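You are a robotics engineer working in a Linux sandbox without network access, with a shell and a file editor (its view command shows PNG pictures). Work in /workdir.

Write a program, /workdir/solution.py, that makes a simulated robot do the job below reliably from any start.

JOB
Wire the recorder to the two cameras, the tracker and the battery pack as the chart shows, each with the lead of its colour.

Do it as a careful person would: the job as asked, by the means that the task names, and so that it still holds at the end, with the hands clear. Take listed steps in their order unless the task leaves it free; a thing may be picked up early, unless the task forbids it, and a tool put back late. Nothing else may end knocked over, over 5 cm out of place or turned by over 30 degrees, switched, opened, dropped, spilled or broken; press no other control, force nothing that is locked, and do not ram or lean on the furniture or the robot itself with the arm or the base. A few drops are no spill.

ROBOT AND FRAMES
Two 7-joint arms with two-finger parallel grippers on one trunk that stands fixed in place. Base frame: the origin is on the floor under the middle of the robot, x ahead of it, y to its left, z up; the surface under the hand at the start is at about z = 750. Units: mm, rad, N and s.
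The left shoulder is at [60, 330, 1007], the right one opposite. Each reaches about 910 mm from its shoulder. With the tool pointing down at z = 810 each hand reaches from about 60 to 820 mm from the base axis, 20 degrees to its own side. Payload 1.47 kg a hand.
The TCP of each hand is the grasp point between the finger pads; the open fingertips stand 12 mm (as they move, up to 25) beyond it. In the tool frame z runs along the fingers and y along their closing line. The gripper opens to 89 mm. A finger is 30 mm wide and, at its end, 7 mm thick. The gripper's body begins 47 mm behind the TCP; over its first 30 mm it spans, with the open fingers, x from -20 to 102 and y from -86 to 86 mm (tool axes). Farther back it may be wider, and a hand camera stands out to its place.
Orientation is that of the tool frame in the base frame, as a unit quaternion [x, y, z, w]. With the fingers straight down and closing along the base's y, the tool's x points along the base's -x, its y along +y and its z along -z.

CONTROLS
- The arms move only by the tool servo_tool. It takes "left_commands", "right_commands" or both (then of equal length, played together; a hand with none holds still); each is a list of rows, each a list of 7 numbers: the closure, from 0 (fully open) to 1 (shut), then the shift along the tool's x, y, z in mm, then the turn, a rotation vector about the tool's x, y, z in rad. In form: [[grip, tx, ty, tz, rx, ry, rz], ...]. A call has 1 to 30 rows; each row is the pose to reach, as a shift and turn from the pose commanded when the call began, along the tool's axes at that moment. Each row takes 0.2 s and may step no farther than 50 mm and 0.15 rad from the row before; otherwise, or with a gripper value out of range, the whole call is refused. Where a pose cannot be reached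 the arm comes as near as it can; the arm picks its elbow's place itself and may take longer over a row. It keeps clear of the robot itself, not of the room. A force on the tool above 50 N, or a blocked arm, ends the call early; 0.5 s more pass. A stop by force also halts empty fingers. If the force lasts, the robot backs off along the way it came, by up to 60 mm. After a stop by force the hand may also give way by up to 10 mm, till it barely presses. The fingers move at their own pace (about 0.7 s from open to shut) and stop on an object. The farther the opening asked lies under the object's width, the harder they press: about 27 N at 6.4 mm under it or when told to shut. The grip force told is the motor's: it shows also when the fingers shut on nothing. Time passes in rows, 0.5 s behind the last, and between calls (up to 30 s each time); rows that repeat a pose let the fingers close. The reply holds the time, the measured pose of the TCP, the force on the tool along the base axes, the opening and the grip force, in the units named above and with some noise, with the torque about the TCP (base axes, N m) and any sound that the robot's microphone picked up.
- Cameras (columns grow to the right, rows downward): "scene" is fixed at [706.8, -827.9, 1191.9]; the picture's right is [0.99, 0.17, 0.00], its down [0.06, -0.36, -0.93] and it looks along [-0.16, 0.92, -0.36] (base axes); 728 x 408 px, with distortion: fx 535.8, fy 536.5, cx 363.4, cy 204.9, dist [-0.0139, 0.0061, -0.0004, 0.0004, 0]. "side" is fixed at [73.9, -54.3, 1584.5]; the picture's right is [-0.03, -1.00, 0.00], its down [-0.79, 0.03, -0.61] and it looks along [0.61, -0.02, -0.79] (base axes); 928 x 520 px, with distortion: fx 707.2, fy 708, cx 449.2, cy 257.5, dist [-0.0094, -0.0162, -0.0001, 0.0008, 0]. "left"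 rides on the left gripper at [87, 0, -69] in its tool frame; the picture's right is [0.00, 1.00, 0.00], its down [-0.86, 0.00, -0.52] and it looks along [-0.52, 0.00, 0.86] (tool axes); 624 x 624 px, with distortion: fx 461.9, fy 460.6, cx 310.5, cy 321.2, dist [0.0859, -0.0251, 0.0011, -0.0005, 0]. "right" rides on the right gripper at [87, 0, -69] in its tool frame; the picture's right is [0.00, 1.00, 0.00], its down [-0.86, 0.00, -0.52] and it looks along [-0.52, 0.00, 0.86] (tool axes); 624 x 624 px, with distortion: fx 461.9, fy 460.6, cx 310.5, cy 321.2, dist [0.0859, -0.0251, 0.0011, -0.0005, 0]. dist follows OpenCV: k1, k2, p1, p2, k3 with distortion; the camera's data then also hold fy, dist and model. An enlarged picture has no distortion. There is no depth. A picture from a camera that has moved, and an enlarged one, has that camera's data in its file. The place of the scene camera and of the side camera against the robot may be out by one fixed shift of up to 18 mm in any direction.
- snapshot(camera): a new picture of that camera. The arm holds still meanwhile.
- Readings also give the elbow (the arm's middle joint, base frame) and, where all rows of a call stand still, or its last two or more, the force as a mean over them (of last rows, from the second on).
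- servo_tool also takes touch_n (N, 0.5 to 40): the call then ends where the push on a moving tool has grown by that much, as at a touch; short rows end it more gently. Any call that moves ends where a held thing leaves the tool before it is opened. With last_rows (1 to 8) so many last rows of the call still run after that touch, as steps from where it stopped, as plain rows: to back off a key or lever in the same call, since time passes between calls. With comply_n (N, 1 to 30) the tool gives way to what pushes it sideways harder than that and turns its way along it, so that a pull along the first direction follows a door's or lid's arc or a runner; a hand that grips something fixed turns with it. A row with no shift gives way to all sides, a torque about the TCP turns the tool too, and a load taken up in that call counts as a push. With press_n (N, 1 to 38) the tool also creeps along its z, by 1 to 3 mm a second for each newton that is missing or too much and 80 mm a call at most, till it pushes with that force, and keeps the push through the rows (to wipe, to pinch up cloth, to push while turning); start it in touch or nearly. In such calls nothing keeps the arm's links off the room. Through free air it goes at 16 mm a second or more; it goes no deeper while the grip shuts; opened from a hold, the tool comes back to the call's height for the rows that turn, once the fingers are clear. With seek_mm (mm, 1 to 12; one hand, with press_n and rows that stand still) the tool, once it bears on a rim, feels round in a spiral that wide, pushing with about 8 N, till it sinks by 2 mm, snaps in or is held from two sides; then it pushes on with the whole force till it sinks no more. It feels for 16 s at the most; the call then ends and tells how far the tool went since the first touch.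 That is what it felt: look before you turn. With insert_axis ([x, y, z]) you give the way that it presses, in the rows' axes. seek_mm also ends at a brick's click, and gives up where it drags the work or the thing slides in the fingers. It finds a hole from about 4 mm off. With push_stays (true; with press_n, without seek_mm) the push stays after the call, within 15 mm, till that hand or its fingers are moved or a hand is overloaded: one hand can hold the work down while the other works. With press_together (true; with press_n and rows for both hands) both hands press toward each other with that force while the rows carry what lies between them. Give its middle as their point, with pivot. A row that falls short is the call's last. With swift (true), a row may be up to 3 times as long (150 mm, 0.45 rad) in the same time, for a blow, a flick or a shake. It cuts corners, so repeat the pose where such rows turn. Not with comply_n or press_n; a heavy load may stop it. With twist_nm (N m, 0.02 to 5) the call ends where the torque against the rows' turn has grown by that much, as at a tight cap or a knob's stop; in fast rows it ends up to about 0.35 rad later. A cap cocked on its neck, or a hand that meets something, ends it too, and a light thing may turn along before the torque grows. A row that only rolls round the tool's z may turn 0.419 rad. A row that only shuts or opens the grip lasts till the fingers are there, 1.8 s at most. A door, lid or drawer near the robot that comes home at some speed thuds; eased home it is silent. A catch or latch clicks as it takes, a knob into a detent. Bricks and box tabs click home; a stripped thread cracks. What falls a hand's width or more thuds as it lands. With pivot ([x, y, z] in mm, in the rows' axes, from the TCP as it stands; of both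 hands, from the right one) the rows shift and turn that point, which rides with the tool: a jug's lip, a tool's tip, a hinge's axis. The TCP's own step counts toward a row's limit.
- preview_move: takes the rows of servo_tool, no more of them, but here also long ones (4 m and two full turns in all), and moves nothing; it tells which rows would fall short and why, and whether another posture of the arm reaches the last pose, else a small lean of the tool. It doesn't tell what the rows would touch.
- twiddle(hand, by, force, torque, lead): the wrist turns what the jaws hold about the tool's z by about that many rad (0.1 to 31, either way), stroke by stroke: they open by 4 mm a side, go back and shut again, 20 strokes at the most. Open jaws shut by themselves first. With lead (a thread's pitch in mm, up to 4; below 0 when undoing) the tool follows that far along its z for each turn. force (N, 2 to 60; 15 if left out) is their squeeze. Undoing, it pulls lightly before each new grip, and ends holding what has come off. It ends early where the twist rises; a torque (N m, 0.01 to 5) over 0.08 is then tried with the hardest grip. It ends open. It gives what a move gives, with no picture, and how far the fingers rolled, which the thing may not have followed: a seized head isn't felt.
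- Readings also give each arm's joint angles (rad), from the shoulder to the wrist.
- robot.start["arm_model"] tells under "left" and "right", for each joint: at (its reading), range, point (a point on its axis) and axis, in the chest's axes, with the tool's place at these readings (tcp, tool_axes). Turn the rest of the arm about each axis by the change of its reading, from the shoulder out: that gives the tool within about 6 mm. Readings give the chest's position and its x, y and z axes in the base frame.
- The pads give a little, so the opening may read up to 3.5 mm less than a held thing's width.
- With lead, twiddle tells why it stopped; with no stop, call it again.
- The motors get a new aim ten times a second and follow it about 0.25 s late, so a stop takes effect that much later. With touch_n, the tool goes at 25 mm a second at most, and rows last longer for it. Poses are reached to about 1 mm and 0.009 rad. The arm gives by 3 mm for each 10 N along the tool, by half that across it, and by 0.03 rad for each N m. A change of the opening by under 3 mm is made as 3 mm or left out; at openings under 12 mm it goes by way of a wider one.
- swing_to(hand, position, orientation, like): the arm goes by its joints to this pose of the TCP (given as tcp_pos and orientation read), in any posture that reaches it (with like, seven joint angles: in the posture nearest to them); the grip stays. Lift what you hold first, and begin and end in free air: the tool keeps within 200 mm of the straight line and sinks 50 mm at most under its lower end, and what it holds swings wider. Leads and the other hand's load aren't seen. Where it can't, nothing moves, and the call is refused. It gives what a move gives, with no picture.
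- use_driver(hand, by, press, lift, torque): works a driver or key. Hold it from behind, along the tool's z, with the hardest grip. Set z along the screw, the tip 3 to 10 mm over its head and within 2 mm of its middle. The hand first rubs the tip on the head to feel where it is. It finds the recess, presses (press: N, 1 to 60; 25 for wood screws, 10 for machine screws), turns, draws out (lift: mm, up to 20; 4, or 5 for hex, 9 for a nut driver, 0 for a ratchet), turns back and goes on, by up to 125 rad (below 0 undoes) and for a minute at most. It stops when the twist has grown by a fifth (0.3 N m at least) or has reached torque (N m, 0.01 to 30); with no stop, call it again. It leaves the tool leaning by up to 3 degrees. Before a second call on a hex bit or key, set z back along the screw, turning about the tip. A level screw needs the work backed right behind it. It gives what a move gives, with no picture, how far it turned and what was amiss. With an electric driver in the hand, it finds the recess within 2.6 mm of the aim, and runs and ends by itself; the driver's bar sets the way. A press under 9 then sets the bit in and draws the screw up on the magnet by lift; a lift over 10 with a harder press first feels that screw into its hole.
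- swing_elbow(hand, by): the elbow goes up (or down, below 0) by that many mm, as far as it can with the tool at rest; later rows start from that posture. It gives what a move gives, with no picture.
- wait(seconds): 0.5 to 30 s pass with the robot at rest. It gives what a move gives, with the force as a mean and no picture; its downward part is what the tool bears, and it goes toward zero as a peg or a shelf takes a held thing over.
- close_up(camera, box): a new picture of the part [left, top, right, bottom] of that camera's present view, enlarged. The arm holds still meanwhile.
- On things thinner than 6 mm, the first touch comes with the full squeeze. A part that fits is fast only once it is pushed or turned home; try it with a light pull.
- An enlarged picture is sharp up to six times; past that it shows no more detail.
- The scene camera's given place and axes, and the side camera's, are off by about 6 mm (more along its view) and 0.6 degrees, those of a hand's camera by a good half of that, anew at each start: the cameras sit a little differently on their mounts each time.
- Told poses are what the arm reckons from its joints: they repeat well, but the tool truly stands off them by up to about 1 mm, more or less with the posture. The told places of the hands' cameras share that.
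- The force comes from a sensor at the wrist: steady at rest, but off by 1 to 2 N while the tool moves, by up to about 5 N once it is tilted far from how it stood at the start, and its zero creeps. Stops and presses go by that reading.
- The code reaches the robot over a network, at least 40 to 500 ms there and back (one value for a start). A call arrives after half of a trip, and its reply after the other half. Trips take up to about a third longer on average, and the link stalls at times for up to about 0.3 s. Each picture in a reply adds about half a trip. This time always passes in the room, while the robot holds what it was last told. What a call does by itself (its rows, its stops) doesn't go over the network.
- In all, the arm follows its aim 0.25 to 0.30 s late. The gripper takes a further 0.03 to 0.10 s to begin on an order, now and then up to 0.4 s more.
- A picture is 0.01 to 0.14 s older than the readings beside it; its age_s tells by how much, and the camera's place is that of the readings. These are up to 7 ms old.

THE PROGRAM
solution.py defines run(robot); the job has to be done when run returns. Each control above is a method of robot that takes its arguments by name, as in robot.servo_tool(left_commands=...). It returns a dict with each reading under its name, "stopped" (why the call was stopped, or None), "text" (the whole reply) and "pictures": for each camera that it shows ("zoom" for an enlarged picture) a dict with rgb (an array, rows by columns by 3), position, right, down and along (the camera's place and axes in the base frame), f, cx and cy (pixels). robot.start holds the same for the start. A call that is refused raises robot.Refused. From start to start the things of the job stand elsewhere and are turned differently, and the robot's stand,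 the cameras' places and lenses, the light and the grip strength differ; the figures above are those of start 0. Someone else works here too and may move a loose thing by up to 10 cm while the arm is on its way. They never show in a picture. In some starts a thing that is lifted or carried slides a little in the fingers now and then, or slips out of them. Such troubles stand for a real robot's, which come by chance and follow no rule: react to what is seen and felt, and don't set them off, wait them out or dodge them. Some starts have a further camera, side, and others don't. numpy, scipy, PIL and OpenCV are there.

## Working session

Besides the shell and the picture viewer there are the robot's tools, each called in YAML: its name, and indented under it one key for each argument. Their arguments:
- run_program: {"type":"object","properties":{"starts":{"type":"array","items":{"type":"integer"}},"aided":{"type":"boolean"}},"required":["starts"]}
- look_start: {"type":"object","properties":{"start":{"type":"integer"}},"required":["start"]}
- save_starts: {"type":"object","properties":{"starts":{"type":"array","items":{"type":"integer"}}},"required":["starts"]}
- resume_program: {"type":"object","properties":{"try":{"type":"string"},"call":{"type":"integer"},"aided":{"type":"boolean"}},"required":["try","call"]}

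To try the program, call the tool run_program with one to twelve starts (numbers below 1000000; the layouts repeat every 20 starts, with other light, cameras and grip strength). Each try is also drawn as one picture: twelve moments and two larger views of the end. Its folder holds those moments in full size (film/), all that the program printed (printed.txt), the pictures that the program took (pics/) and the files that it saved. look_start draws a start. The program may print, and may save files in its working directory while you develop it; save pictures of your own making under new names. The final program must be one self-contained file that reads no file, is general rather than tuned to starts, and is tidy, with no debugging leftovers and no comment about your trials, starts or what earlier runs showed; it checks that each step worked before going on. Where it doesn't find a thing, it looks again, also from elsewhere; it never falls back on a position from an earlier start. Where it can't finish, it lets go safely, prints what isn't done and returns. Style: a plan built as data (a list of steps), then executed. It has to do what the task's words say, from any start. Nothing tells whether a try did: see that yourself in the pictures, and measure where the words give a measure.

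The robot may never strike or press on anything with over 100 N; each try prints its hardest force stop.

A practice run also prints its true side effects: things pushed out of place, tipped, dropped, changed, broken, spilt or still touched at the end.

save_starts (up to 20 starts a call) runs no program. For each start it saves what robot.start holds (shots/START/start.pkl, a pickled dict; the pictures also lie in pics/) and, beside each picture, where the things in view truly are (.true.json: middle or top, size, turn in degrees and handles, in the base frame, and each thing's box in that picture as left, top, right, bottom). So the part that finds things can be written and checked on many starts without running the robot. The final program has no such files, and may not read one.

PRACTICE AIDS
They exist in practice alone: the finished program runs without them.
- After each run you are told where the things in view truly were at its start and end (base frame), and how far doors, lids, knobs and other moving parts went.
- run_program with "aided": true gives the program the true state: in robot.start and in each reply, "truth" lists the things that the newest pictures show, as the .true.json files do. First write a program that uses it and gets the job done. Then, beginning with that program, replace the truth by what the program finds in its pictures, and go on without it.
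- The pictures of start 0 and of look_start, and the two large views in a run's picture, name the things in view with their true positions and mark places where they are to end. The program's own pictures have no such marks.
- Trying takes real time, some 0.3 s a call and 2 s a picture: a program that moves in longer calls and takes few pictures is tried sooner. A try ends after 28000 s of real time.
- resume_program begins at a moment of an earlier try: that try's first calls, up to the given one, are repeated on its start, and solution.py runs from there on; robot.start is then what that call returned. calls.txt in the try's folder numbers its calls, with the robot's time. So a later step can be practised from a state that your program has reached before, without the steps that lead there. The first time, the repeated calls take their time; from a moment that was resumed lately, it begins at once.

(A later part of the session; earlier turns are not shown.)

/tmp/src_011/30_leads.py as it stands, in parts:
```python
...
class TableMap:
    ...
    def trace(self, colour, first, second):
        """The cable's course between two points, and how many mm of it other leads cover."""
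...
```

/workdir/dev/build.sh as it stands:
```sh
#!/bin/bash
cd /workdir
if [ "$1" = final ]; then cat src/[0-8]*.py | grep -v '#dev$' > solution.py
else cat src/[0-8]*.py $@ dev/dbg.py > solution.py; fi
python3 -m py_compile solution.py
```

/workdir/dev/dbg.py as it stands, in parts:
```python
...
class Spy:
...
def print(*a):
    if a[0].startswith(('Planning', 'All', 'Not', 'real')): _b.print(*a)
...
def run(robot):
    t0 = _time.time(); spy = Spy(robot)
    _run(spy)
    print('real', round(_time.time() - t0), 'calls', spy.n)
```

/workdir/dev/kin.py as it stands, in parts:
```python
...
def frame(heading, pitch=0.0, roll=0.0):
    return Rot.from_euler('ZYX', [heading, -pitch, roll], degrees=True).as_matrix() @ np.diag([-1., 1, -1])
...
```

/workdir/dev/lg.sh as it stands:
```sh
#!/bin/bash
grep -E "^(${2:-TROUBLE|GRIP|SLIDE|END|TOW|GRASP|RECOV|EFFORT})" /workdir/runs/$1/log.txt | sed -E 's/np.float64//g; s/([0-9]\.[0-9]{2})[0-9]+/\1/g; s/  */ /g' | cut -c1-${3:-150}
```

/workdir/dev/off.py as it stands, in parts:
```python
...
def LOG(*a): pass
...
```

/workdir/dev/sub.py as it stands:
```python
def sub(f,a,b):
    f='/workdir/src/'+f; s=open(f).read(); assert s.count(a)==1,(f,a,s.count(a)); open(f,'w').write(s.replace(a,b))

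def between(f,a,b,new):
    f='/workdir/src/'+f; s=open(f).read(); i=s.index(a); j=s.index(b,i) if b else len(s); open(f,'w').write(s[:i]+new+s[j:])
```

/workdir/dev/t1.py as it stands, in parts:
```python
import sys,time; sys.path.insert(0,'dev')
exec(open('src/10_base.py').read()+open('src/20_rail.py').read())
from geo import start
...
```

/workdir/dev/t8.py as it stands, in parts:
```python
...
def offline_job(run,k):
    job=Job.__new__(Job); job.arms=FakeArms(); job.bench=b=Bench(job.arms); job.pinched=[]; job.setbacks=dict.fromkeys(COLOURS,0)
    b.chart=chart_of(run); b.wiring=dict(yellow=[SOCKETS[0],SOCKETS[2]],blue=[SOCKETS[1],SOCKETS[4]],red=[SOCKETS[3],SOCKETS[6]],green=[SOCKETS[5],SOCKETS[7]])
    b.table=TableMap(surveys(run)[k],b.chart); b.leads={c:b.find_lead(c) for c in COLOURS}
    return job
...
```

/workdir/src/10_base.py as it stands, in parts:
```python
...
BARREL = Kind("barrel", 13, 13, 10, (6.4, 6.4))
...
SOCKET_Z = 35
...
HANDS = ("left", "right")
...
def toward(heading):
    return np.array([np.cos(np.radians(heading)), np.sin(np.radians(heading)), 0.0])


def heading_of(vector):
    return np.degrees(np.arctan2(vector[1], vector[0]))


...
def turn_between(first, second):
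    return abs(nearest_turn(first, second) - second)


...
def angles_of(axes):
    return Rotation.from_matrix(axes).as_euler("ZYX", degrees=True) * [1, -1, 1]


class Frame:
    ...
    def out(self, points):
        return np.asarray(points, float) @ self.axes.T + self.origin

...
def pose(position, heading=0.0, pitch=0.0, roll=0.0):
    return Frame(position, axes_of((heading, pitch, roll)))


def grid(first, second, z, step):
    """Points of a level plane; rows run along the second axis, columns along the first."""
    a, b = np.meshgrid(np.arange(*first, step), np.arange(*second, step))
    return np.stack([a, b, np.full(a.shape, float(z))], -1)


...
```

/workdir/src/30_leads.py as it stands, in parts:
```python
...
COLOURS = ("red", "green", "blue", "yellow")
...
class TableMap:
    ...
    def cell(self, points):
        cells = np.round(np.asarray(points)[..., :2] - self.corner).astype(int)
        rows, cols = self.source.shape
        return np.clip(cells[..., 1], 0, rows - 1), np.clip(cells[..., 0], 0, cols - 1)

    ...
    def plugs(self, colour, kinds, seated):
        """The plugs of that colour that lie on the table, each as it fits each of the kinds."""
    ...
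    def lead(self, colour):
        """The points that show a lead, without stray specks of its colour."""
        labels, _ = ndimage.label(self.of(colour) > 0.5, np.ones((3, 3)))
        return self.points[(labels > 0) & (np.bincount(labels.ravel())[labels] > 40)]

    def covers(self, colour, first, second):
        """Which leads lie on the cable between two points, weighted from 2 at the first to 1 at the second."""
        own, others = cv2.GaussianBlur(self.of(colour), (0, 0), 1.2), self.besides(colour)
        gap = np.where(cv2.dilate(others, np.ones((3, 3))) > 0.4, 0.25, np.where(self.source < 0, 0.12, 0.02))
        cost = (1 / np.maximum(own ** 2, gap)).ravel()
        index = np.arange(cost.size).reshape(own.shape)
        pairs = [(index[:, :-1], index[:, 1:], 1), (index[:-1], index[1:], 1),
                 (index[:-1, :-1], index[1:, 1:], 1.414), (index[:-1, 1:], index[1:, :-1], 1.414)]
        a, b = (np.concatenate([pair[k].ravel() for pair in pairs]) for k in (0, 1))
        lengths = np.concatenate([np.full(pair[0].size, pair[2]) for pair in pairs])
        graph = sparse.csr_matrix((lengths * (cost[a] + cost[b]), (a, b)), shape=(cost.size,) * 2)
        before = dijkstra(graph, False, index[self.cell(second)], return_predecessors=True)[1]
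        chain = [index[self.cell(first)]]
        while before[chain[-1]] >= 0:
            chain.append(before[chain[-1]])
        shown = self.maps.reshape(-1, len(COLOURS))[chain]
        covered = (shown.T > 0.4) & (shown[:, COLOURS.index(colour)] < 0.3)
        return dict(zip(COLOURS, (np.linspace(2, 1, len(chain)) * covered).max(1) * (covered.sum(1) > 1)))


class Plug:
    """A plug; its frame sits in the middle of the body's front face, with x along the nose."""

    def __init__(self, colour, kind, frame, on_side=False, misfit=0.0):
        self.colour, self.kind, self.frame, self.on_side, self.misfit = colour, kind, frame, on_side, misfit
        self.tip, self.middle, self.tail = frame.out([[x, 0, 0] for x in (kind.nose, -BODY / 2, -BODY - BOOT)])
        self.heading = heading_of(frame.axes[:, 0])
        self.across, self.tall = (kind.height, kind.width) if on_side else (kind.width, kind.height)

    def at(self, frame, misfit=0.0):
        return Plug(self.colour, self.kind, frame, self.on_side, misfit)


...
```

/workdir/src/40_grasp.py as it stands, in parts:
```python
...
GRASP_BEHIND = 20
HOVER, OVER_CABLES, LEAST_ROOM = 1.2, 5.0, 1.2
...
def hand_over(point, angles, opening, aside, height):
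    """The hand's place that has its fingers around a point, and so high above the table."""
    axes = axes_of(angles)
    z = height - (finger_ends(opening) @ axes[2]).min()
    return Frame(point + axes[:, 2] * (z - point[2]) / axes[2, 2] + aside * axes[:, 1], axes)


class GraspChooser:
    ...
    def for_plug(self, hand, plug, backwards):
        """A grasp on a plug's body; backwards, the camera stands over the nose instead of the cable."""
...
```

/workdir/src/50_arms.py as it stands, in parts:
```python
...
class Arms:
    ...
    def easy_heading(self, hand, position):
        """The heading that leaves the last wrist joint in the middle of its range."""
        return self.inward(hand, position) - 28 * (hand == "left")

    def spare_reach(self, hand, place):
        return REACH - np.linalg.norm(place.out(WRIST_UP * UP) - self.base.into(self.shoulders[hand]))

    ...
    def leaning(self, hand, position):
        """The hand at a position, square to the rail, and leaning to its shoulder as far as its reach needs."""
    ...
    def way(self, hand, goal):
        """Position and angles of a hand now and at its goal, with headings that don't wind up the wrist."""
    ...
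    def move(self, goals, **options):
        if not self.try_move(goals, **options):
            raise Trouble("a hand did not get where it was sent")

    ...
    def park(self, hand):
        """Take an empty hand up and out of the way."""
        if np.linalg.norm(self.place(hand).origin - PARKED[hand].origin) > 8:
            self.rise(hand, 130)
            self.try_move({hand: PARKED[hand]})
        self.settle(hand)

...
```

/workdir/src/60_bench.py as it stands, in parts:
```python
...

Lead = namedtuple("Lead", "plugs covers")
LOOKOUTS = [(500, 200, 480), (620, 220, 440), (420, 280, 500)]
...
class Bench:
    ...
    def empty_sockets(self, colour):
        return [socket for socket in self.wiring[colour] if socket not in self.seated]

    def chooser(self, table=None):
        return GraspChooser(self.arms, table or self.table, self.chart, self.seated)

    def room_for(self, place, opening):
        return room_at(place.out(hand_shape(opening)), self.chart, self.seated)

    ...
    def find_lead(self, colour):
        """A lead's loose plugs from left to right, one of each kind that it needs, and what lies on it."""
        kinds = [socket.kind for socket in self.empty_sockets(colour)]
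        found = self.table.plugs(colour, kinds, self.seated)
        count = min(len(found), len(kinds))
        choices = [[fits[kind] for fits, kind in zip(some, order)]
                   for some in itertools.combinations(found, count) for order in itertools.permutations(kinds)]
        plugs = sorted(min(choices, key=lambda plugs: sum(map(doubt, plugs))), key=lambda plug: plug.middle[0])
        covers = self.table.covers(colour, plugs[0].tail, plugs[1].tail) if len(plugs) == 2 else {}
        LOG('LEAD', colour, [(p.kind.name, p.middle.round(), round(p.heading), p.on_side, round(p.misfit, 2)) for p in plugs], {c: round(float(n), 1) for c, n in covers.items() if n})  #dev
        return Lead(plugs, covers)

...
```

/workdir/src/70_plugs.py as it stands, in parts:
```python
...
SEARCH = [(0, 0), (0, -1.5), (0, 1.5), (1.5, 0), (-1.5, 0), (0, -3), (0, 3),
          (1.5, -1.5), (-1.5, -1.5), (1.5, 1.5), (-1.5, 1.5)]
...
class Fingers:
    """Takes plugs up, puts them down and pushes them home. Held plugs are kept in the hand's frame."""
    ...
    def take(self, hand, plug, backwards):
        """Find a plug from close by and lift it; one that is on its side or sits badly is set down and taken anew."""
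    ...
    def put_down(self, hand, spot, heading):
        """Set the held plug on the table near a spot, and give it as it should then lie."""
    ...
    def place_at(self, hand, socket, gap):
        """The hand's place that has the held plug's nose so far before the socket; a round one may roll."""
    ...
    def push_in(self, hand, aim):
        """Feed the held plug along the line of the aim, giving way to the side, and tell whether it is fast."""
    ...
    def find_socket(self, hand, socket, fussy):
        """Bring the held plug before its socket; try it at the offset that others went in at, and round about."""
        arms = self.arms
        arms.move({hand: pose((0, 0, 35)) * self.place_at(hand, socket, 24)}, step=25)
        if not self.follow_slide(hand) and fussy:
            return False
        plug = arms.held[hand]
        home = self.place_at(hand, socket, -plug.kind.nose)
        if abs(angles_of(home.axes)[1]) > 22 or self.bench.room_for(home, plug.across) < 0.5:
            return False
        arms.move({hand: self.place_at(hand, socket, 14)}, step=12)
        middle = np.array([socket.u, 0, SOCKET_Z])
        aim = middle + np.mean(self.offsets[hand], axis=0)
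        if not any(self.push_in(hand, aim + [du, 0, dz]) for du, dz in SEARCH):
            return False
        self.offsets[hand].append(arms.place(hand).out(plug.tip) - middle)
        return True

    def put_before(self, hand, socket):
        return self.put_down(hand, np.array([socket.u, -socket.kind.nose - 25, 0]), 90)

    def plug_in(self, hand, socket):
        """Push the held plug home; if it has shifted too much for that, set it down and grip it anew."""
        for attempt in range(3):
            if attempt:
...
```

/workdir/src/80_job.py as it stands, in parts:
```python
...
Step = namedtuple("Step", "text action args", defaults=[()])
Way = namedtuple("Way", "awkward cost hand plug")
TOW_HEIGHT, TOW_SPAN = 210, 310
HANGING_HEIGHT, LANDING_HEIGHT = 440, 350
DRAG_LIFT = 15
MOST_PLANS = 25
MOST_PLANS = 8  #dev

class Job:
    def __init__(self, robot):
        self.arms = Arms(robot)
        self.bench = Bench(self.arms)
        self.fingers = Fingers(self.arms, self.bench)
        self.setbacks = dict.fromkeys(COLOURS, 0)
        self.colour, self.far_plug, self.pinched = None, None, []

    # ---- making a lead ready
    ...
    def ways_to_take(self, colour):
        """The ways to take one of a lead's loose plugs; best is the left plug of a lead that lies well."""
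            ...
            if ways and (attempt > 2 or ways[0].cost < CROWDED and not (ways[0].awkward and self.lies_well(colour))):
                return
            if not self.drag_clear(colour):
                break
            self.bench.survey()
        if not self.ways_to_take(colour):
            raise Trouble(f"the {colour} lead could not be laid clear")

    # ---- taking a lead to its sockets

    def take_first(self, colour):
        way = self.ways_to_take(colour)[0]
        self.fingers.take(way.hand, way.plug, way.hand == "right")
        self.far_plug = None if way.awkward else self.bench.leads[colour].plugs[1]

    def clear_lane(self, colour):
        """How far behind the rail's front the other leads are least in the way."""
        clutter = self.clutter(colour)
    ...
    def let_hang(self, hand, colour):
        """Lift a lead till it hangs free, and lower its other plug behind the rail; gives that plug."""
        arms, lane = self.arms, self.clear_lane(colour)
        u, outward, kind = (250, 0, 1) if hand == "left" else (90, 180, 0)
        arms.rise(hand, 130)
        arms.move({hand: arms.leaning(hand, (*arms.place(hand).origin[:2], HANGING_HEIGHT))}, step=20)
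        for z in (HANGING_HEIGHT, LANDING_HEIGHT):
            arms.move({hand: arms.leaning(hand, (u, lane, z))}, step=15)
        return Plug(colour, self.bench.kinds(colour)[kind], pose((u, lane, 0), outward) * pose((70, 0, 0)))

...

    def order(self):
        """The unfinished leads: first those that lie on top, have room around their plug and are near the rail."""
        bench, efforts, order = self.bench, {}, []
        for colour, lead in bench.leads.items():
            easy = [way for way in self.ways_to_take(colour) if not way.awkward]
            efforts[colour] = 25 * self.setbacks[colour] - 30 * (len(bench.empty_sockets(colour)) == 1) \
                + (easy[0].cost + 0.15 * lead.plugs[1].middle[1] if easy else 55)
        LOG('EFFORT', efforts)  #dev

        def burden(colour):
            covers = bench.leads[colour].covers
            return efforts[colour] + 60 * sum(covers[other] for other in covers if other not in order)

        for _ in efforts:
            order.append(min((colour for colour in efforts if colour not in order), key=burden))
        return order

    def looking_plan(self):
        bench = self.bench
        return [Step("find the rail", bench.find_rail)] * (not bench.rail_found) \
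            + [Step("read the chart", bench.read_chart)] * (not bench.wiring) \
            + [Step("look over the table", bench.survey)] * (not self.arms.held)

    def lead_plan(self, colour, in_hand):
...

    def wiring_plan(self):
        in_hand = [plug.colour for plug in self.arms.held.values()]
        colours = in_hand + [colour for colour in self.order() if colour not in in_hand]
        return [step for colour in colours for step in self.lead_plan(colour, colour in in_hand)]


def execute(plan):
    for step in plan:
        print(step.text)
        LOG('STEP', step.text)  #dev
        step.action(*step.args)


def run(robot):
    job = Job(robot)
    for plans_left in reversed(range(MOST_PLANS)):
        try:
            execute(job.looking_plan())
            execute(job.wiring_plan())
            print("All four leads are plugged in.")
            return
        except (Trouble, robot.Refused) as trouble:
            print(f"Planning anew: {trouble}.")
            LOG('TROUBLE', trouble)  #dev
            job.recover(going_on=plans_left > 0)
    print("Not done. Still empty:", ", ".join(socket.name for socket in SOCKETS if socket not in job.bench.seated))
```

```bash
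cd /workdir && python3 - <<'EOF'
exec(open('/workdir/dev/sub.py').read())
# --- tracing and covers
sub('30_leads.py', '''    def covers(self, colour, first, second):
        """Which leads lie on the cable between two points, weighted from 2 at the first to 1 at the second."""
''', '''    def trace(self, colour, first, second):
        """The course of a cable between two points; it may pass under other leads or out of sight."""
''')
sub('30_leads.py', '''        shown = self.maps.reshape(-1, len(COLOURS))[chain]
        covered = (shown.T > 0.4) & (shown[:, COLOURS.index(colour)] < 0.3)
        return dict(zip(COLOURS, (np.linspace(2, 1, len(chain)) * covered).max(1) * (covered.sum(1) > 1)))
''', '''        return self.points.reshape(-1, 3)[chain]

    def covers(self, colour, course):
        """For each other lead that lies on a cable, the points at which it does."""
        shown = self.maps[self.cell(course)]
        covered = (shown.T > 0.4) & (shown[:, COLOURS.index(colour)] < 0.3)
        return {other: course[where] for other, where in zip(COLOURS, covered) if where.sum() > 1}
''')
sub('10_base.py', '''def grid(first, second, z, step):''', '''def first_near(course, points):
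    """The index at which a course first comes near to any of the points."""
    distances = np.linalg.norm(course[:, None] - points, axis=-1).min(1)
    return np.argmax(distances < distances.min() + 3)


def side_of(course, point):
    """How far a point lies to the left of a course."""
    before, at, after = np.take(course, first_near(course, point) + np.array([-20, 0, 20]), 0, mode="clip")
    return np.cross(toward(heading_of(after - before)), point - at)[2]


def grid(first, second, z, step):''')
sub('60_bench.py', 'Lead = namedtuple("Lead", "plugs covers")', 'Lead = namedtuple("Lead", "plugs course covers")')
sub('60_bench.py', '''        covers = self.table.covers(colour, plugs[0].tail, plugs[1].tail) if len(plugs) == 2 else {}
''', '''        course = self.table.trace(colour, plugs[0].tail, plugs[1].tail) if len(plugs) == 2 else np.zeros((0, 3))
        covers = self.table.covers(colour, course)
''')
sub('60_bench.py', "{c: round(float(n), 1) for c, n in covers.items() if n}", "{c: (len(n), n[0, :2], n[-1, :2]) for c, n in covers.items()}")
sub('60_bench.py', "return Lead(plugs, covers)", "return Lead(plugs, course, covers)")
sub('60_bench.py', '''"""A lead's loose plugs from left to right, one of each kind that it needs, and what lies on it."""''',
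 '''"""A lead's loose plugs from left to right, one of each kind that it needs, its course and what lies on it."""''')

# --- uncrossing
sub('80_job.py', '''Way = namedtuple("Way", "awkward cost hand plug")
''', '''Way = namedtuple("Way", "awkward cost hand plug")
Swing = namedtuple("Swing", "cost hand backwards plug moved")
''')
sub('80_job.py', '''        self.colour, self.far_plug, self.pinched = None, None, []
''', '''        self.colour, self.far_plug, self.pinched, self.swings_left = None, None, [], MOST_SWINGS
''')
sub('80_job.py', '''MOST_PLANS = 25
''', '''MOST_PLANS, MOST_SWINGS = 25, 4
''')
sub('80_job.py', '''    # ---- taking a lead to its sockets
''', '''    # ---- leads that lie over and under each other

    def swings(self, below, plug, pivot):
        """The ways to lift a plug and swing it about a point of its cable to the other side of a lead."""
        arms, bench, clutter = self.arms, self.bench, self.clutter(plug.colour)
        side = np.sign(side_of(below.course, plug.tip))
        for hand in HANDS:
            backwards = turn_between(plug.heading, arms.easy_heading(hand, plug.middle)) > 90
            grasp = bench.chooser().for_plug(hand, plug, backwards)
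            for angle in range(-60, 61, 5) if grasp else ():
                moved = plug.at(pose(pivot, angle) * pose(-pivot) * plug.frame)
                place = hand_over(moved.frame.out([-GRASP_BEHIND, 0, 0]), (moved.heading + 180 * backwards, 0, 0),
                                  plug.across, 0, HOVER)
                beyond = -side * side_of(below.course, moved.middle)
                if beyond > 20 and min(arms.spare_reach(hand, place), bench.room_for(place, plug.across + 9)) > 5:
                    cost = grasp.cost + 0.2 * np.linalg.norm(pivot - plug.middle) + 0.2 * abs(angle) \\
                        + max(0, 50 - beyond) + 600 * clutter[bench.table.cell(moved.middle)]
                    yield Swing(cost, hand, backwards, plug, moved)

    def best_swing(self):
        """The easiest way to take away a crossing: by a free end that lies on top."""
        leads, swings = self.bench.leads, []
        for below, upper in itertools.product(leads.values(), leads):
            above = leads[upper]
            if upper in below.covers and len(above.course):
                for plug, course in zip(above.plugs, (above.course, above.course[::-1])):
                    crossing = first_near(course, below.covers[upper])
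                    if all(first_near(course, points) > crossing for points in above.covers.values()):
                        swings += self.swings(below, plug, course[min(crossing + 80, len(course) - 1)])
        return min(swings, key=lambda swing: swing.cost, default=None)

    def uncross(self):
        swing = self.best_swing()
        self.swings_left = self.swings_left - 1 if swing else 0
        if swing:
            LOG('SWING', swing.cost, swing.hand, swing.plug.colour, swing.plug.middle, swing.moved.middle, swing.moved.heading)  #dev
            self.colour = swing.plug.colour
            self.fingers.take(swing.hand, swing.plug, swing.backwards)
            self.fingers.put_down(swing.hand, swing.moved.frame.origin, swing.moved.heading)
            self.arms.park(swing.hand)

    # ---- taking a lead to its sockets
''')
sub('80_job.py', '''            covers = bench.leads[colour].covers
            return efforts[colour] + 60 * sum(covers[other] for other in covers if other not in order)
''', '''            return efforts[colour] + 100 * sum(other not in order for other in bench.leads[colour].covers)
''')
sub('80_job.py', '''    def wiring_plan(self):
        in_hand = [plug.colour for plug in self.arms.held.values()]
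        colours = in_hand + [colour for colour in self.order() if colour not in in_hand]
        return [step for colour in colours for step in self.lead_plan(colour, colour in in_hand)]
''', '''    def wiring_plan(self):
        """The steps for all leads, or up to where none is free; what follows then depends on how they lie."""
        in_hand = [plug.colour for plug in self.arms.held.values()]
        steps = [step for colour in in_hand for step in self.lead_plan(colour, True)]
        waiting = [colour for colour in self.order() if colour not in in_hand]
        for k, colour in enumerate(waiting):
            if self.swings_left and any(other in self.bench.leads[colour].covers for other in waiting[k:]):
                return steps + [Step("lift one lead off another", self.uncross)]
            steps += self.lead_plan(colour, False)
        return steps
''')
sub('80_job.py', '''            print("All four leads are plugged in.")
            return
''', '''            if not job.bench.leads:
                print("All four leads are plugged in.")
                return
''')
# --- hang over the table
sub('80_job.py', '''        arms.move({hand: arms.leaning(hand, (*arms.place(hand).origin[:2], HANGING_HEIGHT))}, step=20)
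''', '''        over_table = np.clip(arms.place(hand).origin[:2], (90, -70), (400, 200))
        arms.move({hand: arms.leaning(hand, (*over_table, HANGING_HEIGHT))}, step=20)
''')
# --- roll search
between('70_plugs.py', '''        arms.move({hand: self.place_at(hand, socket, 14)}, step=12)
''', '''    def put_before''', '''        middle = np.array([socket.u, 0, SOCKET_Z])
        aim = middle + np.mean(self.offsets[hand], axis=0)
        heading, pitch, roll = angles_of(plug.frame.axes)
        rolls = np.linspace(roll, 0, 1 + int(abs(roll) / 3.5) * (socket.kind is not BARREL))
        for (du, dz), roll in itertools.islice(itertools.product(SEARCH, rolls), len(SEARCH)):
            arms.held[hand] = plug.at(pose(plug.frame.origin, heading, pitch, roll))
            arms.move({hand: self.place_at(hand, socket, 14)}, step=12)
            if self.push_in(hand, aim + [du, 0, dz]):
                self.offsets[hand].append(arms.place(hand).out(plug.tip) - middle)
                return True
        return False

''')
sub('70_plugs.py', '''        """Bring the held plug before its socket; try it at the offset that others went in at, and round about."""
''', '''        """Bring the held plug before its socket; try it at the offset that others went in at, and round about.

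        A plug that was gripped aslant may have been rolled square by the pads, so each roll is tried."""
''')
EOF
cat dev/sub.py; sed -n '/def find_socket/,/def plug_in/p' src/70_plugs.py; dev/build.sh; python3 dev/lint.py
cat > dev/t19.py <<'EOF'
__name__='x'
exec(open('/workdir/dev/t8.py').read())
for a in sys.argv[1:]:
    run,k=(a.split(':')+['0'])[:2]
    job=offline_job('runs/'+run,int(k)); b=job.bench; job.swings_left=4; job.fingers=Fingers(job.arms,b)
    for c in COLOURS:
        if b.leads[c].plugs and b.leads[c].plugs[0].middle[1]<0: del b.leads[c]
    t=time.time(); s=job.best_swing()
    print(a,job.order(),{c:{k:(len(v),v[0,:2].tolist(),v[-1,:2].tolist()) for k,v in l.covers.items()} for c,l in b.leads.items() if l.covers})
    print('   ',[st.text for st in job.wiring_plan() if st.text.startswith(('lay','lift'))], s and (round(s.cost),s.hand,s.plug.colour,s.plug.middle.round(),s.moved.middle.round(),round(s.moved.heading)),round(time.time()-t,1))
EOF
python3 dev/t19.py 020_start21:0 020_start21:2 020_start27:0 020_start27:2 020_start29:0 024_start31:0 024_start31:2 019_start12:0 019_start5:0
```

```text
def sub(f,a,b):
    f='/workdir/src/'+f; s=open(f).read(); assert s.count(a)==1,(f,a,s.count(a)); open(f,'w').write(s.replace(a,b))

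def between(f,a,b,new):
    f='/workdir/src/'+f; s=open(f).read(); i=s.index(a); j=s.index(b,i) if b else len(s); open(f,'w').write(s[:i]+new+s[j:])
    def find_socket(self, hand, socket, fussy):
        """Bring the held plug before its socket; try it at the offset that others went in at, and round about.

        A plug that was gripped aslant may have been rolled square by the pads, so each roll is tried."""
        arms = self.arms
        arms.move({hand: pose((0, 0, 35)) * self.place_at(hand, socket, 24)}, step=25)
        if not self.follow_slide(hand) and fussy:
            return False
        plug = arms.held[hand]
        home = self.place_at(hand, socket, -plug.kind.nose)
        if abs(angles_of(home.axes)[1]) > 22 or self.bench.room_for(home, plug.across) < 0.5:
            return False
        middle = np.array([socket.u, 0, SOCKET_Z])
        aim = middle + np.mean(self.offsets[hand], axis=0)
        heading, pitch, roll = angles_of(plug.frame.axes)
        rolls = np.linspace(roll, 0, 1 + int(abs(roll) / 3.5) * (socket.kind is not BARREL))
        for (du, dz), roll in itertools.islice(itertools.product(SEARCH, rolls), len(SEARCH)):
            arms.held[hand] = plug.at(pose(plug.frame.origin, heading, pitch, roll))
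            arms.move({hand: self.place_at(hand, socket, 14)}, step=12)
            if self.push_in(hand, aim + [du, 0, dz]):
                self.offsets[hand].append(arms.place(hand).out(plug.tip) - middle)
                return True
        return False

    def put_before(self, hand, socket):
        return self.put_down(hand, np.array([socket.u, -socket.kind.nose - 25, 0]), 90)

    def plug_in(self, hand, socket):
undefined set()
unused ['last'] ['_']
unknown members set()
long [1554, 1557, 1572, 1573, 1574, 1579]
020_start21:0 ['red', 'blue', 'green', 'yellow'] {'green': {'yellow': (6, [263.0, 201.0], [268.0, 200.0])}, 'yellow': {'green': (7, [223.0, 195.0], [229.0, 195.0])}}
    ['lay the red lead ready', 'lay the blue lead ready', 'lift one lead off another'] (92, 'left', 'green', array([111., 163.,   6.]), array([118., 246.,   6.]), 163) 2.6
020_start21:2 ['green', 'yellow'] {'green': {'yellow': (7, [269.0, 198.0], [275.0, 196.0])}, 'yellow': {'green': (7, [223.0, 193.0], [229.0, 193.0])}}
    ['lift one lead off another'] (37, 'left', 'green', array([111., 162.,   6.]), array([124., 261.,   6.]), 159) 2.1
020_start27:0 ['yellow', 'blue', 'red', 'green'] {'red': {'green': (20, [189.0, 102.0], [270.0, 83.0])}, 'green': {'red': (27, [284.0, 83.0], [310.0, 83.0])}}
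    ['lay the yellow lead ready', 'lay the blue lead ready', 'lift one lead off another'] None 3.5
020_start27:2 ['red', 'green'] {'red': {'green': (18, [189.0, 102.0], [244.0, 94.0]), 'yellow': (2, [279.0, 83.0], [280.0, 83.0])}, 'green': {'red': (27, [284.0, 83.0], [310.0, 83.0]), 'yellow': (2, [315.0, 83.0], [316.0, 83.0])}}
    ['lift one lead off another'] None 1.7
020_start29:0 ['blue', 'red', 'green', 'yellow'] {'green': {'yellow': (5, [279.0, 174.0], [283.0, 173.0])}, 'yellow': {'green': (3, [166.0, 161.0], [168.0, 159.0])}}
    ['lay the blue lead ready', 'lay the red lead ready', 'lift one lead off another'] (51, 'left', 'green', array([105., 157.,   6.]), array([115., 241.,   6.]), 146) 3.5
024_start31:0 ['red', 'green', 'yellow', 'blue'] {'blue': {'yellow': (3, [271.0, 257.0], [273.0, 255.0])}, 'yellow': {'blue': (4, [145.0, 241.0], [148.0, 240.0])}}
    ['lay the red lead ready', 'lay the green lead ready', 'lift one lead off another'] None 3.2
024_start31:2 ['yellow', 'blue'] {'blue': {'yellow': (3, [271.0, 257.0], [273.0, 255.0])}, 'yellow': {'blue': (3, [146.0, 240.0], [148.0, 239.0])}}
    ['lift one lead off another'] None 1.7
019_start12:0 ['yellow', 'blue', 'red', 'green'] {'green': {'red': (63, [86.0, 60.0], [148.0, 72.0])}}
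    ['lay the yellow lead ready', 'lay the blue lead ready', 'lay the red lead ready', 'lay the green lead ready'] None 2.6
019_start5:0 ['yellow', 'green', 'blue', 'red'] {'red': {'green': (4, [125.0, 106.0], [128.0, 106.0])}, 'green': {'yellow': (10, [168.0, 145.0], [298.0, 152.0])}, 'blue': {'green': (4, [304.0, 152.0], [307.0, 149.0]), 'yellow': (3, [300.0, 156.0], [302.0, 154.0])}}
    ['lay the yellow lead ready', 'lay the green lead ready', 'lay the blue lead ready', 'lay the red lead ready'] (54, 'left', 'yellow', array([ -5., 159.,   7.]), array([ 79., -59.,   7.]), -128) 4.0
```

```bash
cd /workdir && cat > dev/t21.py <<'EOF'
__name__='x'
exec(open('/workdir/dev/t8.py').read())
for a in sys.argv[1:]:
    run,k=(a.split(':')+['0'])[:2]
    job=offline_job('runs/'+run,int(k)); b=job.bench; arms=job.arms; print(a,b.chart.origin,angles_of(b.chart.axes))
    leads=b.leads
    for (lo,below),upper in itertools.product(leads.items(),leads):
        above=leads[upper]
        if upper in below.covers and len(above.course):
            for plug,course in zip(above.plugs,(above.course,above.course[::-1])):
                crossing=first_near(course,below.covers[upper]); free=all(first_near(course,p)>crossing for p in above.covers.values())
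                print(lo,upper,plug.middle.round(),crossing,free)
                if not free: continue
                pivot=course[min(crossing+80,len(course)-1)]; side=np.sign(side_of(below.course,plug.tip))
                for hand in HANDS:
                    backwards = turn_between(plug.heading, arms.easy_heading(hand, plug.middle)) > 90
                    g=b.chooser().for_plug(hand,plug,backwards); print('   ',hand,backwards,g and (round(g.cost),angles_of(g.place.axes).round()),side)
                    if g:
                      for angle in range(-60,61,10):
                        moved = plug.at(pose(pivot, angle) * pose(-pivot) * plug.frame)
                        place = hand_over(moved.frame.out([-GRASP_BEHIND, 0, 0]), (moved.heading + 180 * backwards, 0, 0), plug.across, 0, HOVER)
                        beyond=-side*side_of(below.course,moved.middle)
                        if beyond>0: print('       ',angle,moved.middle.round(),round(beyond),round(arms.spare_reach(hand,place)),round(b.room_for(place,plug.across+9)))
EOF
python3 dev/t21.py 024_start31:2 020_start27:2; dev/lg.sh 020_start27 'STEP|TROUBLE|LEAD|SEEN|DRAG|TOW|     T [rgby]' 200 | sed -n '/lay the red/,$p' | head -40
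```

```text
024_start31:2 [189.86 308.     0.  ] [ 1. -0. 63.]
red green [279.  -8.   6.] 124 True
    left False None 1.0
    right True None 1.0
red green [460.  -7.   6.] 192 True
    left False None -1.0
    right True None -1.0
blue yellow [-21. 214.   7.] 268 False
blue yellow [352. 269.   7.] 54 True
    left True None 1.0
    right True None 1.0
yellow blue [109. 224.   5.] 12 True
    left False (23, array([-156.,   -0.,    0.])) -1.0
        -60 [128. 344.   5.] 95 12 -57
        -50 [116. 327.   5.] 79 31 -46
        -40 [107. 307.   5.] 62 47 -31
        -30 [102. 286.   5.] 43 61 -14
        -20 [101. 265.   5.] 22 72 4
        -10 [103. 244.   5.] 2 79 22
    right False (54, array([-156.,   -8.,    0.])) -1.0
        -60 [128. 344.   5.] 95 -135 -57
        -50 [116. 327.   5.] 79 -117 -46
        -40 [107. 307.   5.] 62 -98 -31
        -30 [102. 286.   5.] 43 -77 -14
        -20 [101. 265.   5.] 22 -57 4
        -10 [103. 244.   5.] 2 -38 22
yellow blue [467. 217.   6.] 293 False
020_start27:2 [189.23 289.03   0.  ] [-4.  0. 63.]
red green [73. 68.  6.] 92 True
    left False None -1.0
    right False None -1.0
red green [448. 106.   6.] 219 False
red yellow [ -8. -12.   7.] 302 False
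red yellow [172. -11.   7.] 0 True
    left False (10, array([89., 16.,  0.])) -1.0
    right True (10, array([-91., -16.,   0.])) -1.0
green red [-16. 116.   6.] 274 False
green red [361.  77.   5.] 24 True
    left True None -1.0
    right True None -1.0
green yellow [ -8. -12.   7.] 302 False
green yellow [172. -11.   7.] 0 True
    left False (10, array([89., 16.,  0.])) -1.0
    right True (10, array([-91., -16.,   0.])) -1.0
yellow blue [85. -9.  5.] 117 True
    left False None 1.0
    right True None 1.0
yellow blue [235.  -7.   6.] 200 True
    left False None -1.0
    right True None -1.0
STEP lay the red lead ready
STEP take one of its plugs
SEEN red USB-A False [-15.43 115.58 5.5 ] 174.07 0.08
 T r [-14.2 121.3 80.0] 174 t90; r [348.5 75.3 5.0] 355 t89; g [72.8 68.2 7.0] 192 t90
STEP take its other plug
TOW [361.22 76.95 5. ] [257.85 114.57 5. ] 160
 T r [-36.8 223.1 187.0] 160 t89; r [276.4 134.7 8.0] 333 t80; g [63.6 66.1 6.0] 225 t90; g [398.0 119.1 6.0] 342 t90
SEEN red USB-C False [274.81 135.17 5. ] -27.48 0.11
TOW [276.59 134.24 5. ] [237.95 123.89 5. ] 195
 T r [-65.8 44.2 188.0] 195 t90; r [243.2 121.3 8.0] 16 t81; g [55.1 63.3 7.0] 232 t90; g [393.8 117.7 6.0] 0 t90
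SEEN red USB-C False [241.82 120.73 5. ] 16.30 0.09
TOW [243.73 121.29 5. ] [194.49 112.61 5. ] 190
 T r [-115.3 59.8 188.0] 190 t90; r [207.8 128.3 10.0] 12 t75; g [395.2 117.7 6.0] 1 t90
SEEN red USB-C False [205.88 127.6 5. ] 8.49 0.12
TOW [306. 170. 0.] [257.7 157.06 0. ] 195
 T r [-46.7 76.0 188.0] 195 t90; r [248.8 148.1 5.0] 13 t90; g [49.4 61.9 7.0] 233 t90
SEEN red USB-C False [248.73 148.23 5. ] 13.03 0.06
SEEN red USB-C False [248.5 148.15 5. ] 12.99 0.06
 T r [248.8 148.1 80.0] 13 t89
STEP carry it over the rail
STEP plug it into the recorder CAM A socket
 T r [205.0 -47.0 68.0] 90 t90; r [443.3 -56.2 98.0] 90 t92
STEP plug it into the camera A socket
 T r [205.0 -14.5 35.0] 90 t93; r [364.1 -44.9 70.0] 90 t92
STEP check the sockets and look over the table
 T r [205.0 -14.5 35.0] 90 t92; r [364.8 -15.9 35.0] 90 t92
LEAD green [('barrel', array([49., 62., 6.]), -127, False, (0.11)), ('barrel', array([394., 119., 6.]), 0, False, (0.07))] {}
STEP lay the green lead ready
DRAG left [49.39 62.03 6.5 ] [ 0. 70. 0.]
 T g [44.5 133.3 6.0] 182 t90; g [421.4 117.0 6.0] 348 t90
LEAD green [('barrel', array([ 43., 133., 6.]), -178, False, (0.07)), ('barrel', array([421., 118., 6.]), -13, False, (0.07))] {}
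STEP take one of its plugs
SEEN green barrel False [ 43.77 133.09 6.5 ] -178.01 0.09
 T g [44.5 134.7 82.0] 182 t90; g [415.0 117.7 6.0] 353 t90
STEP take its other plug
TOW [420.74 117.88 6.5 ] [340.74 117.88 6.5 ] 180
 T g [24.7 117.7 190.0] 180 t90; g [342.2 118.4 7.0] 358 t90
SEEN green barrel False [341.81 118.67 6.5 ] -2.15 0.07
SEEN green barrel False [341.84 118.52 6.5 ] -1.96 0.06
 T g [341.5 117.7 82.0] 358 t90
```

```bash
cd /workdir && dev/lg.sh 020_start21 'STEP|TROUBLE|LEAD|SEEN|DRAG|TOW|     T [rgby]' 200 | sed -n '/lay the green/,$p' | head -32; echo; dev/lg.sh 020_start29 'STEP|TROUBLE|LEAD|SEEN|DRAG|TOW|     T [rgby]' 200 | sed -n '/lay the yellow/,$p' | head -32
```

```text
STEP lay the green lead ready
STEP take one of its plugs
SEEN green barrel False [109.76 161.34 6.5 ] -170.79 0.09
 T y [384.6 207.5 7.0] 8 t89; g [109.5 161.6 82.0] 190 t90; g [473.0 199.8 6.0] 2 t90
STEP take its other plug
TOW [483.24 201.73 6.5 ] [280.4 147.38 6.5 ] 195
 T y [346.4 180.7 9.0] 31 t82; g [-24.1 66.1 191.0] 195 t90; g [297.6 137.5 10.0] 10 t77
SEEN green barrel False [296.36 138.17 6.5 ] 10.89 0.10
TOW [296.36 138.17 6.5 ] [239.98 158.69 6.5 ] 160
 T y [354.2 187.0 7.0] 30 t90; y [-1.5 192.0 7.0] 183 t90; g [-58.1 266.9 190.0] 160 t90; g [223.4 159.5 6.0] 339 t90
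SEEN green barrel False [224.28 160. 6.5 ] -21.50 0.07
SEEN green barrel False [224.52 160.09 6.5 ] -21.25 0.07
 T g [224.1 160.2 82.0] 339 t90
STEP carry it over the rail
STEP plug it into the recorder POWER socket
 T g [284.2 -45.6 70.0] 90 t90; g [524.6 -55.5 102.0] 90 t90
STEP plug it into the battery socket
 T g [284.9 -13.8 36.0] 90 t91; g [450.4 -49.1 70.0] 90 t90
STEP check the sockets and look over the table
 T g [450.4 -13.8 36.0] 90 t91
LEAD yellow [('network', array([ 3., 193., 7.]), -178, False, (0.12)), ('network', array([351., 188., 7.]), 31, False, (0.1))] {}
STEP lay the yellow lead ready
STEP take one of its plugs
SEEN yellow network False [ 0.81 192.06 7. ] -177.27 0.10
 T y [354.2 187.0 7.0] 28 t90; y [-0.8 192.7 82.0] 183 t90
STEP take its other plug
TOW [351.24 187.86 7. ] [257.27 153.66 7. ] 200
 T y [251.7 152.4 7.0] 20 t90; y [-41.1 43.5 192.0] 200 t90
SEEN yellow network False [251.72 153.37 7. ] 19.61 0.08
SEEN yellow network False [251.68 153.31 7. ] 19.65 0.07
 T y [252.4 153.1 83.0] 20 t89
STEP carry it over the rail

STEP lay the yellow lead ready
STEP take one of its plugs
SEEN yellow network False [-20.49 158.6 7. ] -172.08 0.11
 T y [347.8 190.6 7.0] 10 t89; y [-20.6 158.7 82.0] 188 t90; g [102.5 157.3 7.0] 185 t89
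STEP take its other plug
TOW [353.05 193.79 7. ] [240.28 152.75 7. ] 200
 T y [259.4 110.7 9.0] 15 t78; y [-57.3 42.8 192.0] 200 t90; g [62.9 143.2 12.0] 114 t65; g [391.7 148.1 6.0] 18 t90
SEEN yellow network False [259.88 109.5 7. ] 18.28 0.16
SEEN yellow network False [259.97 110.04 7. ] 14.91 0.13
TOW [258.53 109.65 7. ] [230.33 119.91 7. ] 160
 T y [248.1 141.8 10.0] 347 t76; y [-68.7 228.0 191.0] 160 t90; g [18.3 162.3 12.0] 173 t63; g [382.5 143.2 6.0] 9 t90
SEEN yellow network False [248.5 141.59 7. ] -15.73 0.15
TOW [247.06 142. 7. ] [228.26 148.84 7. ] 160
 T y [238.9 153.8 9.0] 345 t79; y [-69.4 257.0 192.0] 160 t90; g [11.2 165.1 11.0] 183 t71; g [376.1 141.1 6.0] 2 t90
SEEN yellow network False [239.22 153.44 7. ] -16.38 0.13
TOW [306. 170. 0.] [256. 170. 0.] 180
 T y [199.3 228.7 10.0] 193 t95; y [-60.9 169.4 191.0] 180 t90; b [72.8 225.2 5.0] 183 t90; g [113.1 139.7 6.0] 24 t90; g [147.7 211.1 7.0] 22 t90
SEEN yellow network False [197.83 229.16 7. ] 53.54 0.21
SEEN yellow network True [200.09 228.04 8. ] 49.33 0.14
TOW [199.11 226.9 8. ] [108.48 184.64 8. ] 205
 T y [98.9 149.6 7.0] 20 t90; y [-178.3 50.6 192.0] 205 t90; g [114.5 139.7 6.0] 17 t90; g [131.5 210.4 7.0] 69 t90
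SEEN yellow network False [100.11 149.02 7. ] 19.28 0.13
SEEN yellow network False [100.17 149.4 7. ] 19.86 0.09
 T y [-179.0 49.9 192.0] 205 t90
SEEN yellow network False [100.33 149.59 7. ] 19.93 0.09
 T y [98.2 150.3 7.0] 20 t90
SEEN yellow network False [100.24 149.27 7. ] 19.87 0.10
SEEN yellow network False [100.06 149.9 7. ] 19.71 0.10
 T g [115.2 138.9 6.0] 16 t90
SEEN yellow network False [100.08 149.48 7. ] 19.71 0.12
 T g [115.9 139.7 6.0] 15 t90
SEEN yellow network False [100.15 149.86 7. ] 19.83 0.11
```

```bash
cd /workdir && python3 - <<'EOF'
exec(open('/workdir/dev/sub.py').read())
sub('30_leads.py', '''    def trace(self, colour, first, second):
        """The course of a cable between two points; it may pass under other leads or out of sight."""
''', '''    def covers(self, colour, first, second):
        """The other leads that lie on a cable between two points, each with the least u at which it does."""
''')
between('30_leads.py', '''        return self.points.reshape(-1, 3)[chain]
''', '''

class Plug:''', '''        shown, u = self.maps.reshape(-1, len(COLOURS))[chain], self.points[..., 0].ravel()[chain]
        covered = (shown.T > 0.4) & (shown[:, COLOURS.index(colour)] < 0.3)
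        return {other: u[where].min() for other, where in zip(COLOURS, covered) if where.sum() > 1}
''')
between('10_base.py', 'def first_near(', 'def grid(', '')
sub('60_bench.py', 'Lead = namedtuple("Lead", "plugs course covers")', 'Lead = namedtuple("Lead", "plugs covers")')
sub('60_bench.py', '''        course = self.table.trace(colour, plugs[0].tail, plugs[1].tail) if len(plugs) == 2 else np.zeros((0, 3))
        covers = self.table.covers(colour, course)
''', '''        covers = self.table.covers(colour, plugs[0].tail, plugs[1].tail) if len(plugs) == 2 else {}
''')
sub('60_bench.py', "{c: (len(n), n[0, :2], n[-1, :2]) for c, n in covers.items()}", "{c: int(n) for c, n in covers.items()}")
sub('60_bench.py', "return Lead(plugs, course, covers)", "return Lead(plugs, covers)")
sub('60_bench.py', "one of each kind that it needs, its course and what lies on it.", "one of each kind that it needs, and what lies on it.")
sub('80_job.py', '''Swing = namedtuple("Swing", "cost hand backwards plug moved")
''', '')
sub('80_job.py', '''        self.colour, self.far_plug, self.pinched, self.swings_left = None, None, [], MOST_SWINGS
''', '''        self.colour, self.far_plug, self.pinched = None, None, []
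''')
sub('80_job.py', 'MOST_PLANS, MOST_SWINGS = 25, 4', 'MOST_PLANS = 25')
between('80_job.py', '    # ---- leads that lie over and under each other', '    # ---- taking a lead to its sockets', '')
between('80_job.py', '    def order(self):', '    def looking_plan', '''    def hindrance(self, colour, other):
        """What it costs to take a lead from under another; little if it lies on that one further to the left."""
        leads = self.bench.leads
        if other not in leads[colour].covers:
            return 0
        return 40 if leads[other].covers.get(colour, np.inf) < leads[colour].covers[other] else 140

    def order(self):
        """The unfinished leads: first those that lie on top, have room around their plug and are near the rail."""
        bench, efforts, order = self.bench, {}, []
        for colour, lead in bench.leads.items():
            easy = [way for way in self.ways_to_take(colour) if not way.awkward]
            efforts[colour] = 25 * self.setbacks[colour] - 30 * (len(bench.empty_sockets(colour)) == 1) \\
                + (easy[0].cost + 0.15 * lead.plugs[1].middle[1] if easy else 55)
        LOG('EFFORT', efforts)  #dev
        while efforts:
            order.append(min(efforts, key=lambda c: efforts[c] + sum(self.hindrance(c, other) for other in efforts)))
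            del efforts[order[-1]]
        return order

''')
between('80_job.py', '    def wiring_plan(self):', '''

def execute''', '''    def wiring_plan(self):
        in_hand = [plug.colour for plug in self.arms.held.values()]
        colours = in_hand + [colour for colour in self.order() if colour not in in_hand]
        return [step for colour in colours for step in self.lead_plan(colour, colour in in_hand)]
''')
sub('80_job.py', '''            if not job.bench.leads:
                print("All four leads are plugged in.")
                return
''', '''            print("All four leads are plugged in.")
            return
''')
EOF
dev/build.sh; python3 dev/lint.py
cat > dev/t19.py <<'EOF'
__name__='x'
exec(open('/workdir/dev/t8.py').read())
for a in sys.argv[1:]:
    run,k=(a.split(':')+['0'])[:2]
    job=offline_job('runs/'+run,int(k)); b=job.bench
    print(a,job.order(),{c:{k:int(v) for k,v in l.covers.items()} for c,l in b.leads.items() if l.covers})
EOF
python3 dev/t19.py 020_start2{0,1,2,3,4,6,7,9} 024_start{28,30,31,33,35,36,38,39} 019_start{5,12,14,17}
```

```text
undefined set()
unused ['last'] ['_']
unknown members set()
long [1492, 1495, 1510, 1511, 1512, 1517]
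020_start20 ['yellow', 'green', 'blue', 'red'] {'green': {'yellow': 271}}
020_start21 ['red', 'blue', 'green', 'yellow'] {'green': {'yellow': 263}, 'yellow': {'green': 223}}
020_start22 ['red', 'green', 'blue', 'yellow'] {'yellow': {'blue': 154}}
020_start23 ['red', 'green', 'yellow', 'blue'] {}Traceback (most recent call last):
  File "/workdir/dev/t19.py", line 5, in <module>
    job=offline_job('runs/'+run,int(k)); b=job.bench
  File "<string>", line 5, in offline_job
  File "<string>", line 385, in __init__
  File "<string>", line 392, in add
AttributeError: 'NoneType' object has no attribute 'into'
```

```bash
cd /workdir && python3 dev/t19.py 020_start2{6,7,9} 024_start{28,30,31,33,35,36,38,39} 019_start{5,12}; cat >> dev/dbg.py <<'EOF'
EOF
python3 - <<'EOF'
s=open('/workdir/dev/dbg.py').read()
s=s.replace("    t0 = _time.time(); spy = Spy(robot)\n","    t0 = _time.time(); spy = Spy(robot)\n    import os; LOG('CWD', os.getcwd())\n")
open('/workdir/dev/dbg.py','w').write(s)
EOF
dev/build.sh
```

```text
020_start26 ['green', 'red', 'yellow', 'blue'] {'yellow': {'green': 227}}
020_start27 ['yellow', 'blue', 'green', 'red'] {'red': {'green': 189}, 'green': {'red': 284}}
020_start29 ['blue', 'red', 'green', 'yellow'] {'green': {'yellow': 279}, 'yellow': {'green': 166}}
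024_start28 ['red', 'green', 'yellow', 'blue'] {'blue': {'yellow': 289}}
024_start30 ['red', 'green', 'yellow', 'blue'] {'blue': {'yellow': 310}}
024_start31 ['red', 'green', 'blue', 'yellow'] {'blue': {'yellow': 271}, 'yellow': {'blue': 145}}
024_start33 ['red', 'green', 'blue', 'yellow'] {'yellow': {'blue': 167}}
024_start35 ['red', 'yellow', 'green', 'blue'] {}
024_start36 ['red', 'yellow', 'green', 'blue'] {'green': {'red': 215, 'yellow': 214}}
024_start38 ['green', 'red', 'yellow', 'blue'] {'red': {'green': 164}}
024_start39 ['green', 'red', 'yellow', 'blue'] {}
019_start5 ['yellow', 'green', 'blue', 'red'] {'red': {'green': 125}, 'green': {'yellow': 168}, 'blue': {'green': 304, 'yellow': 300}}
019_start12 ['yellow', 'blue', 'red', 'green'] {'green': {'red': 86}}
```

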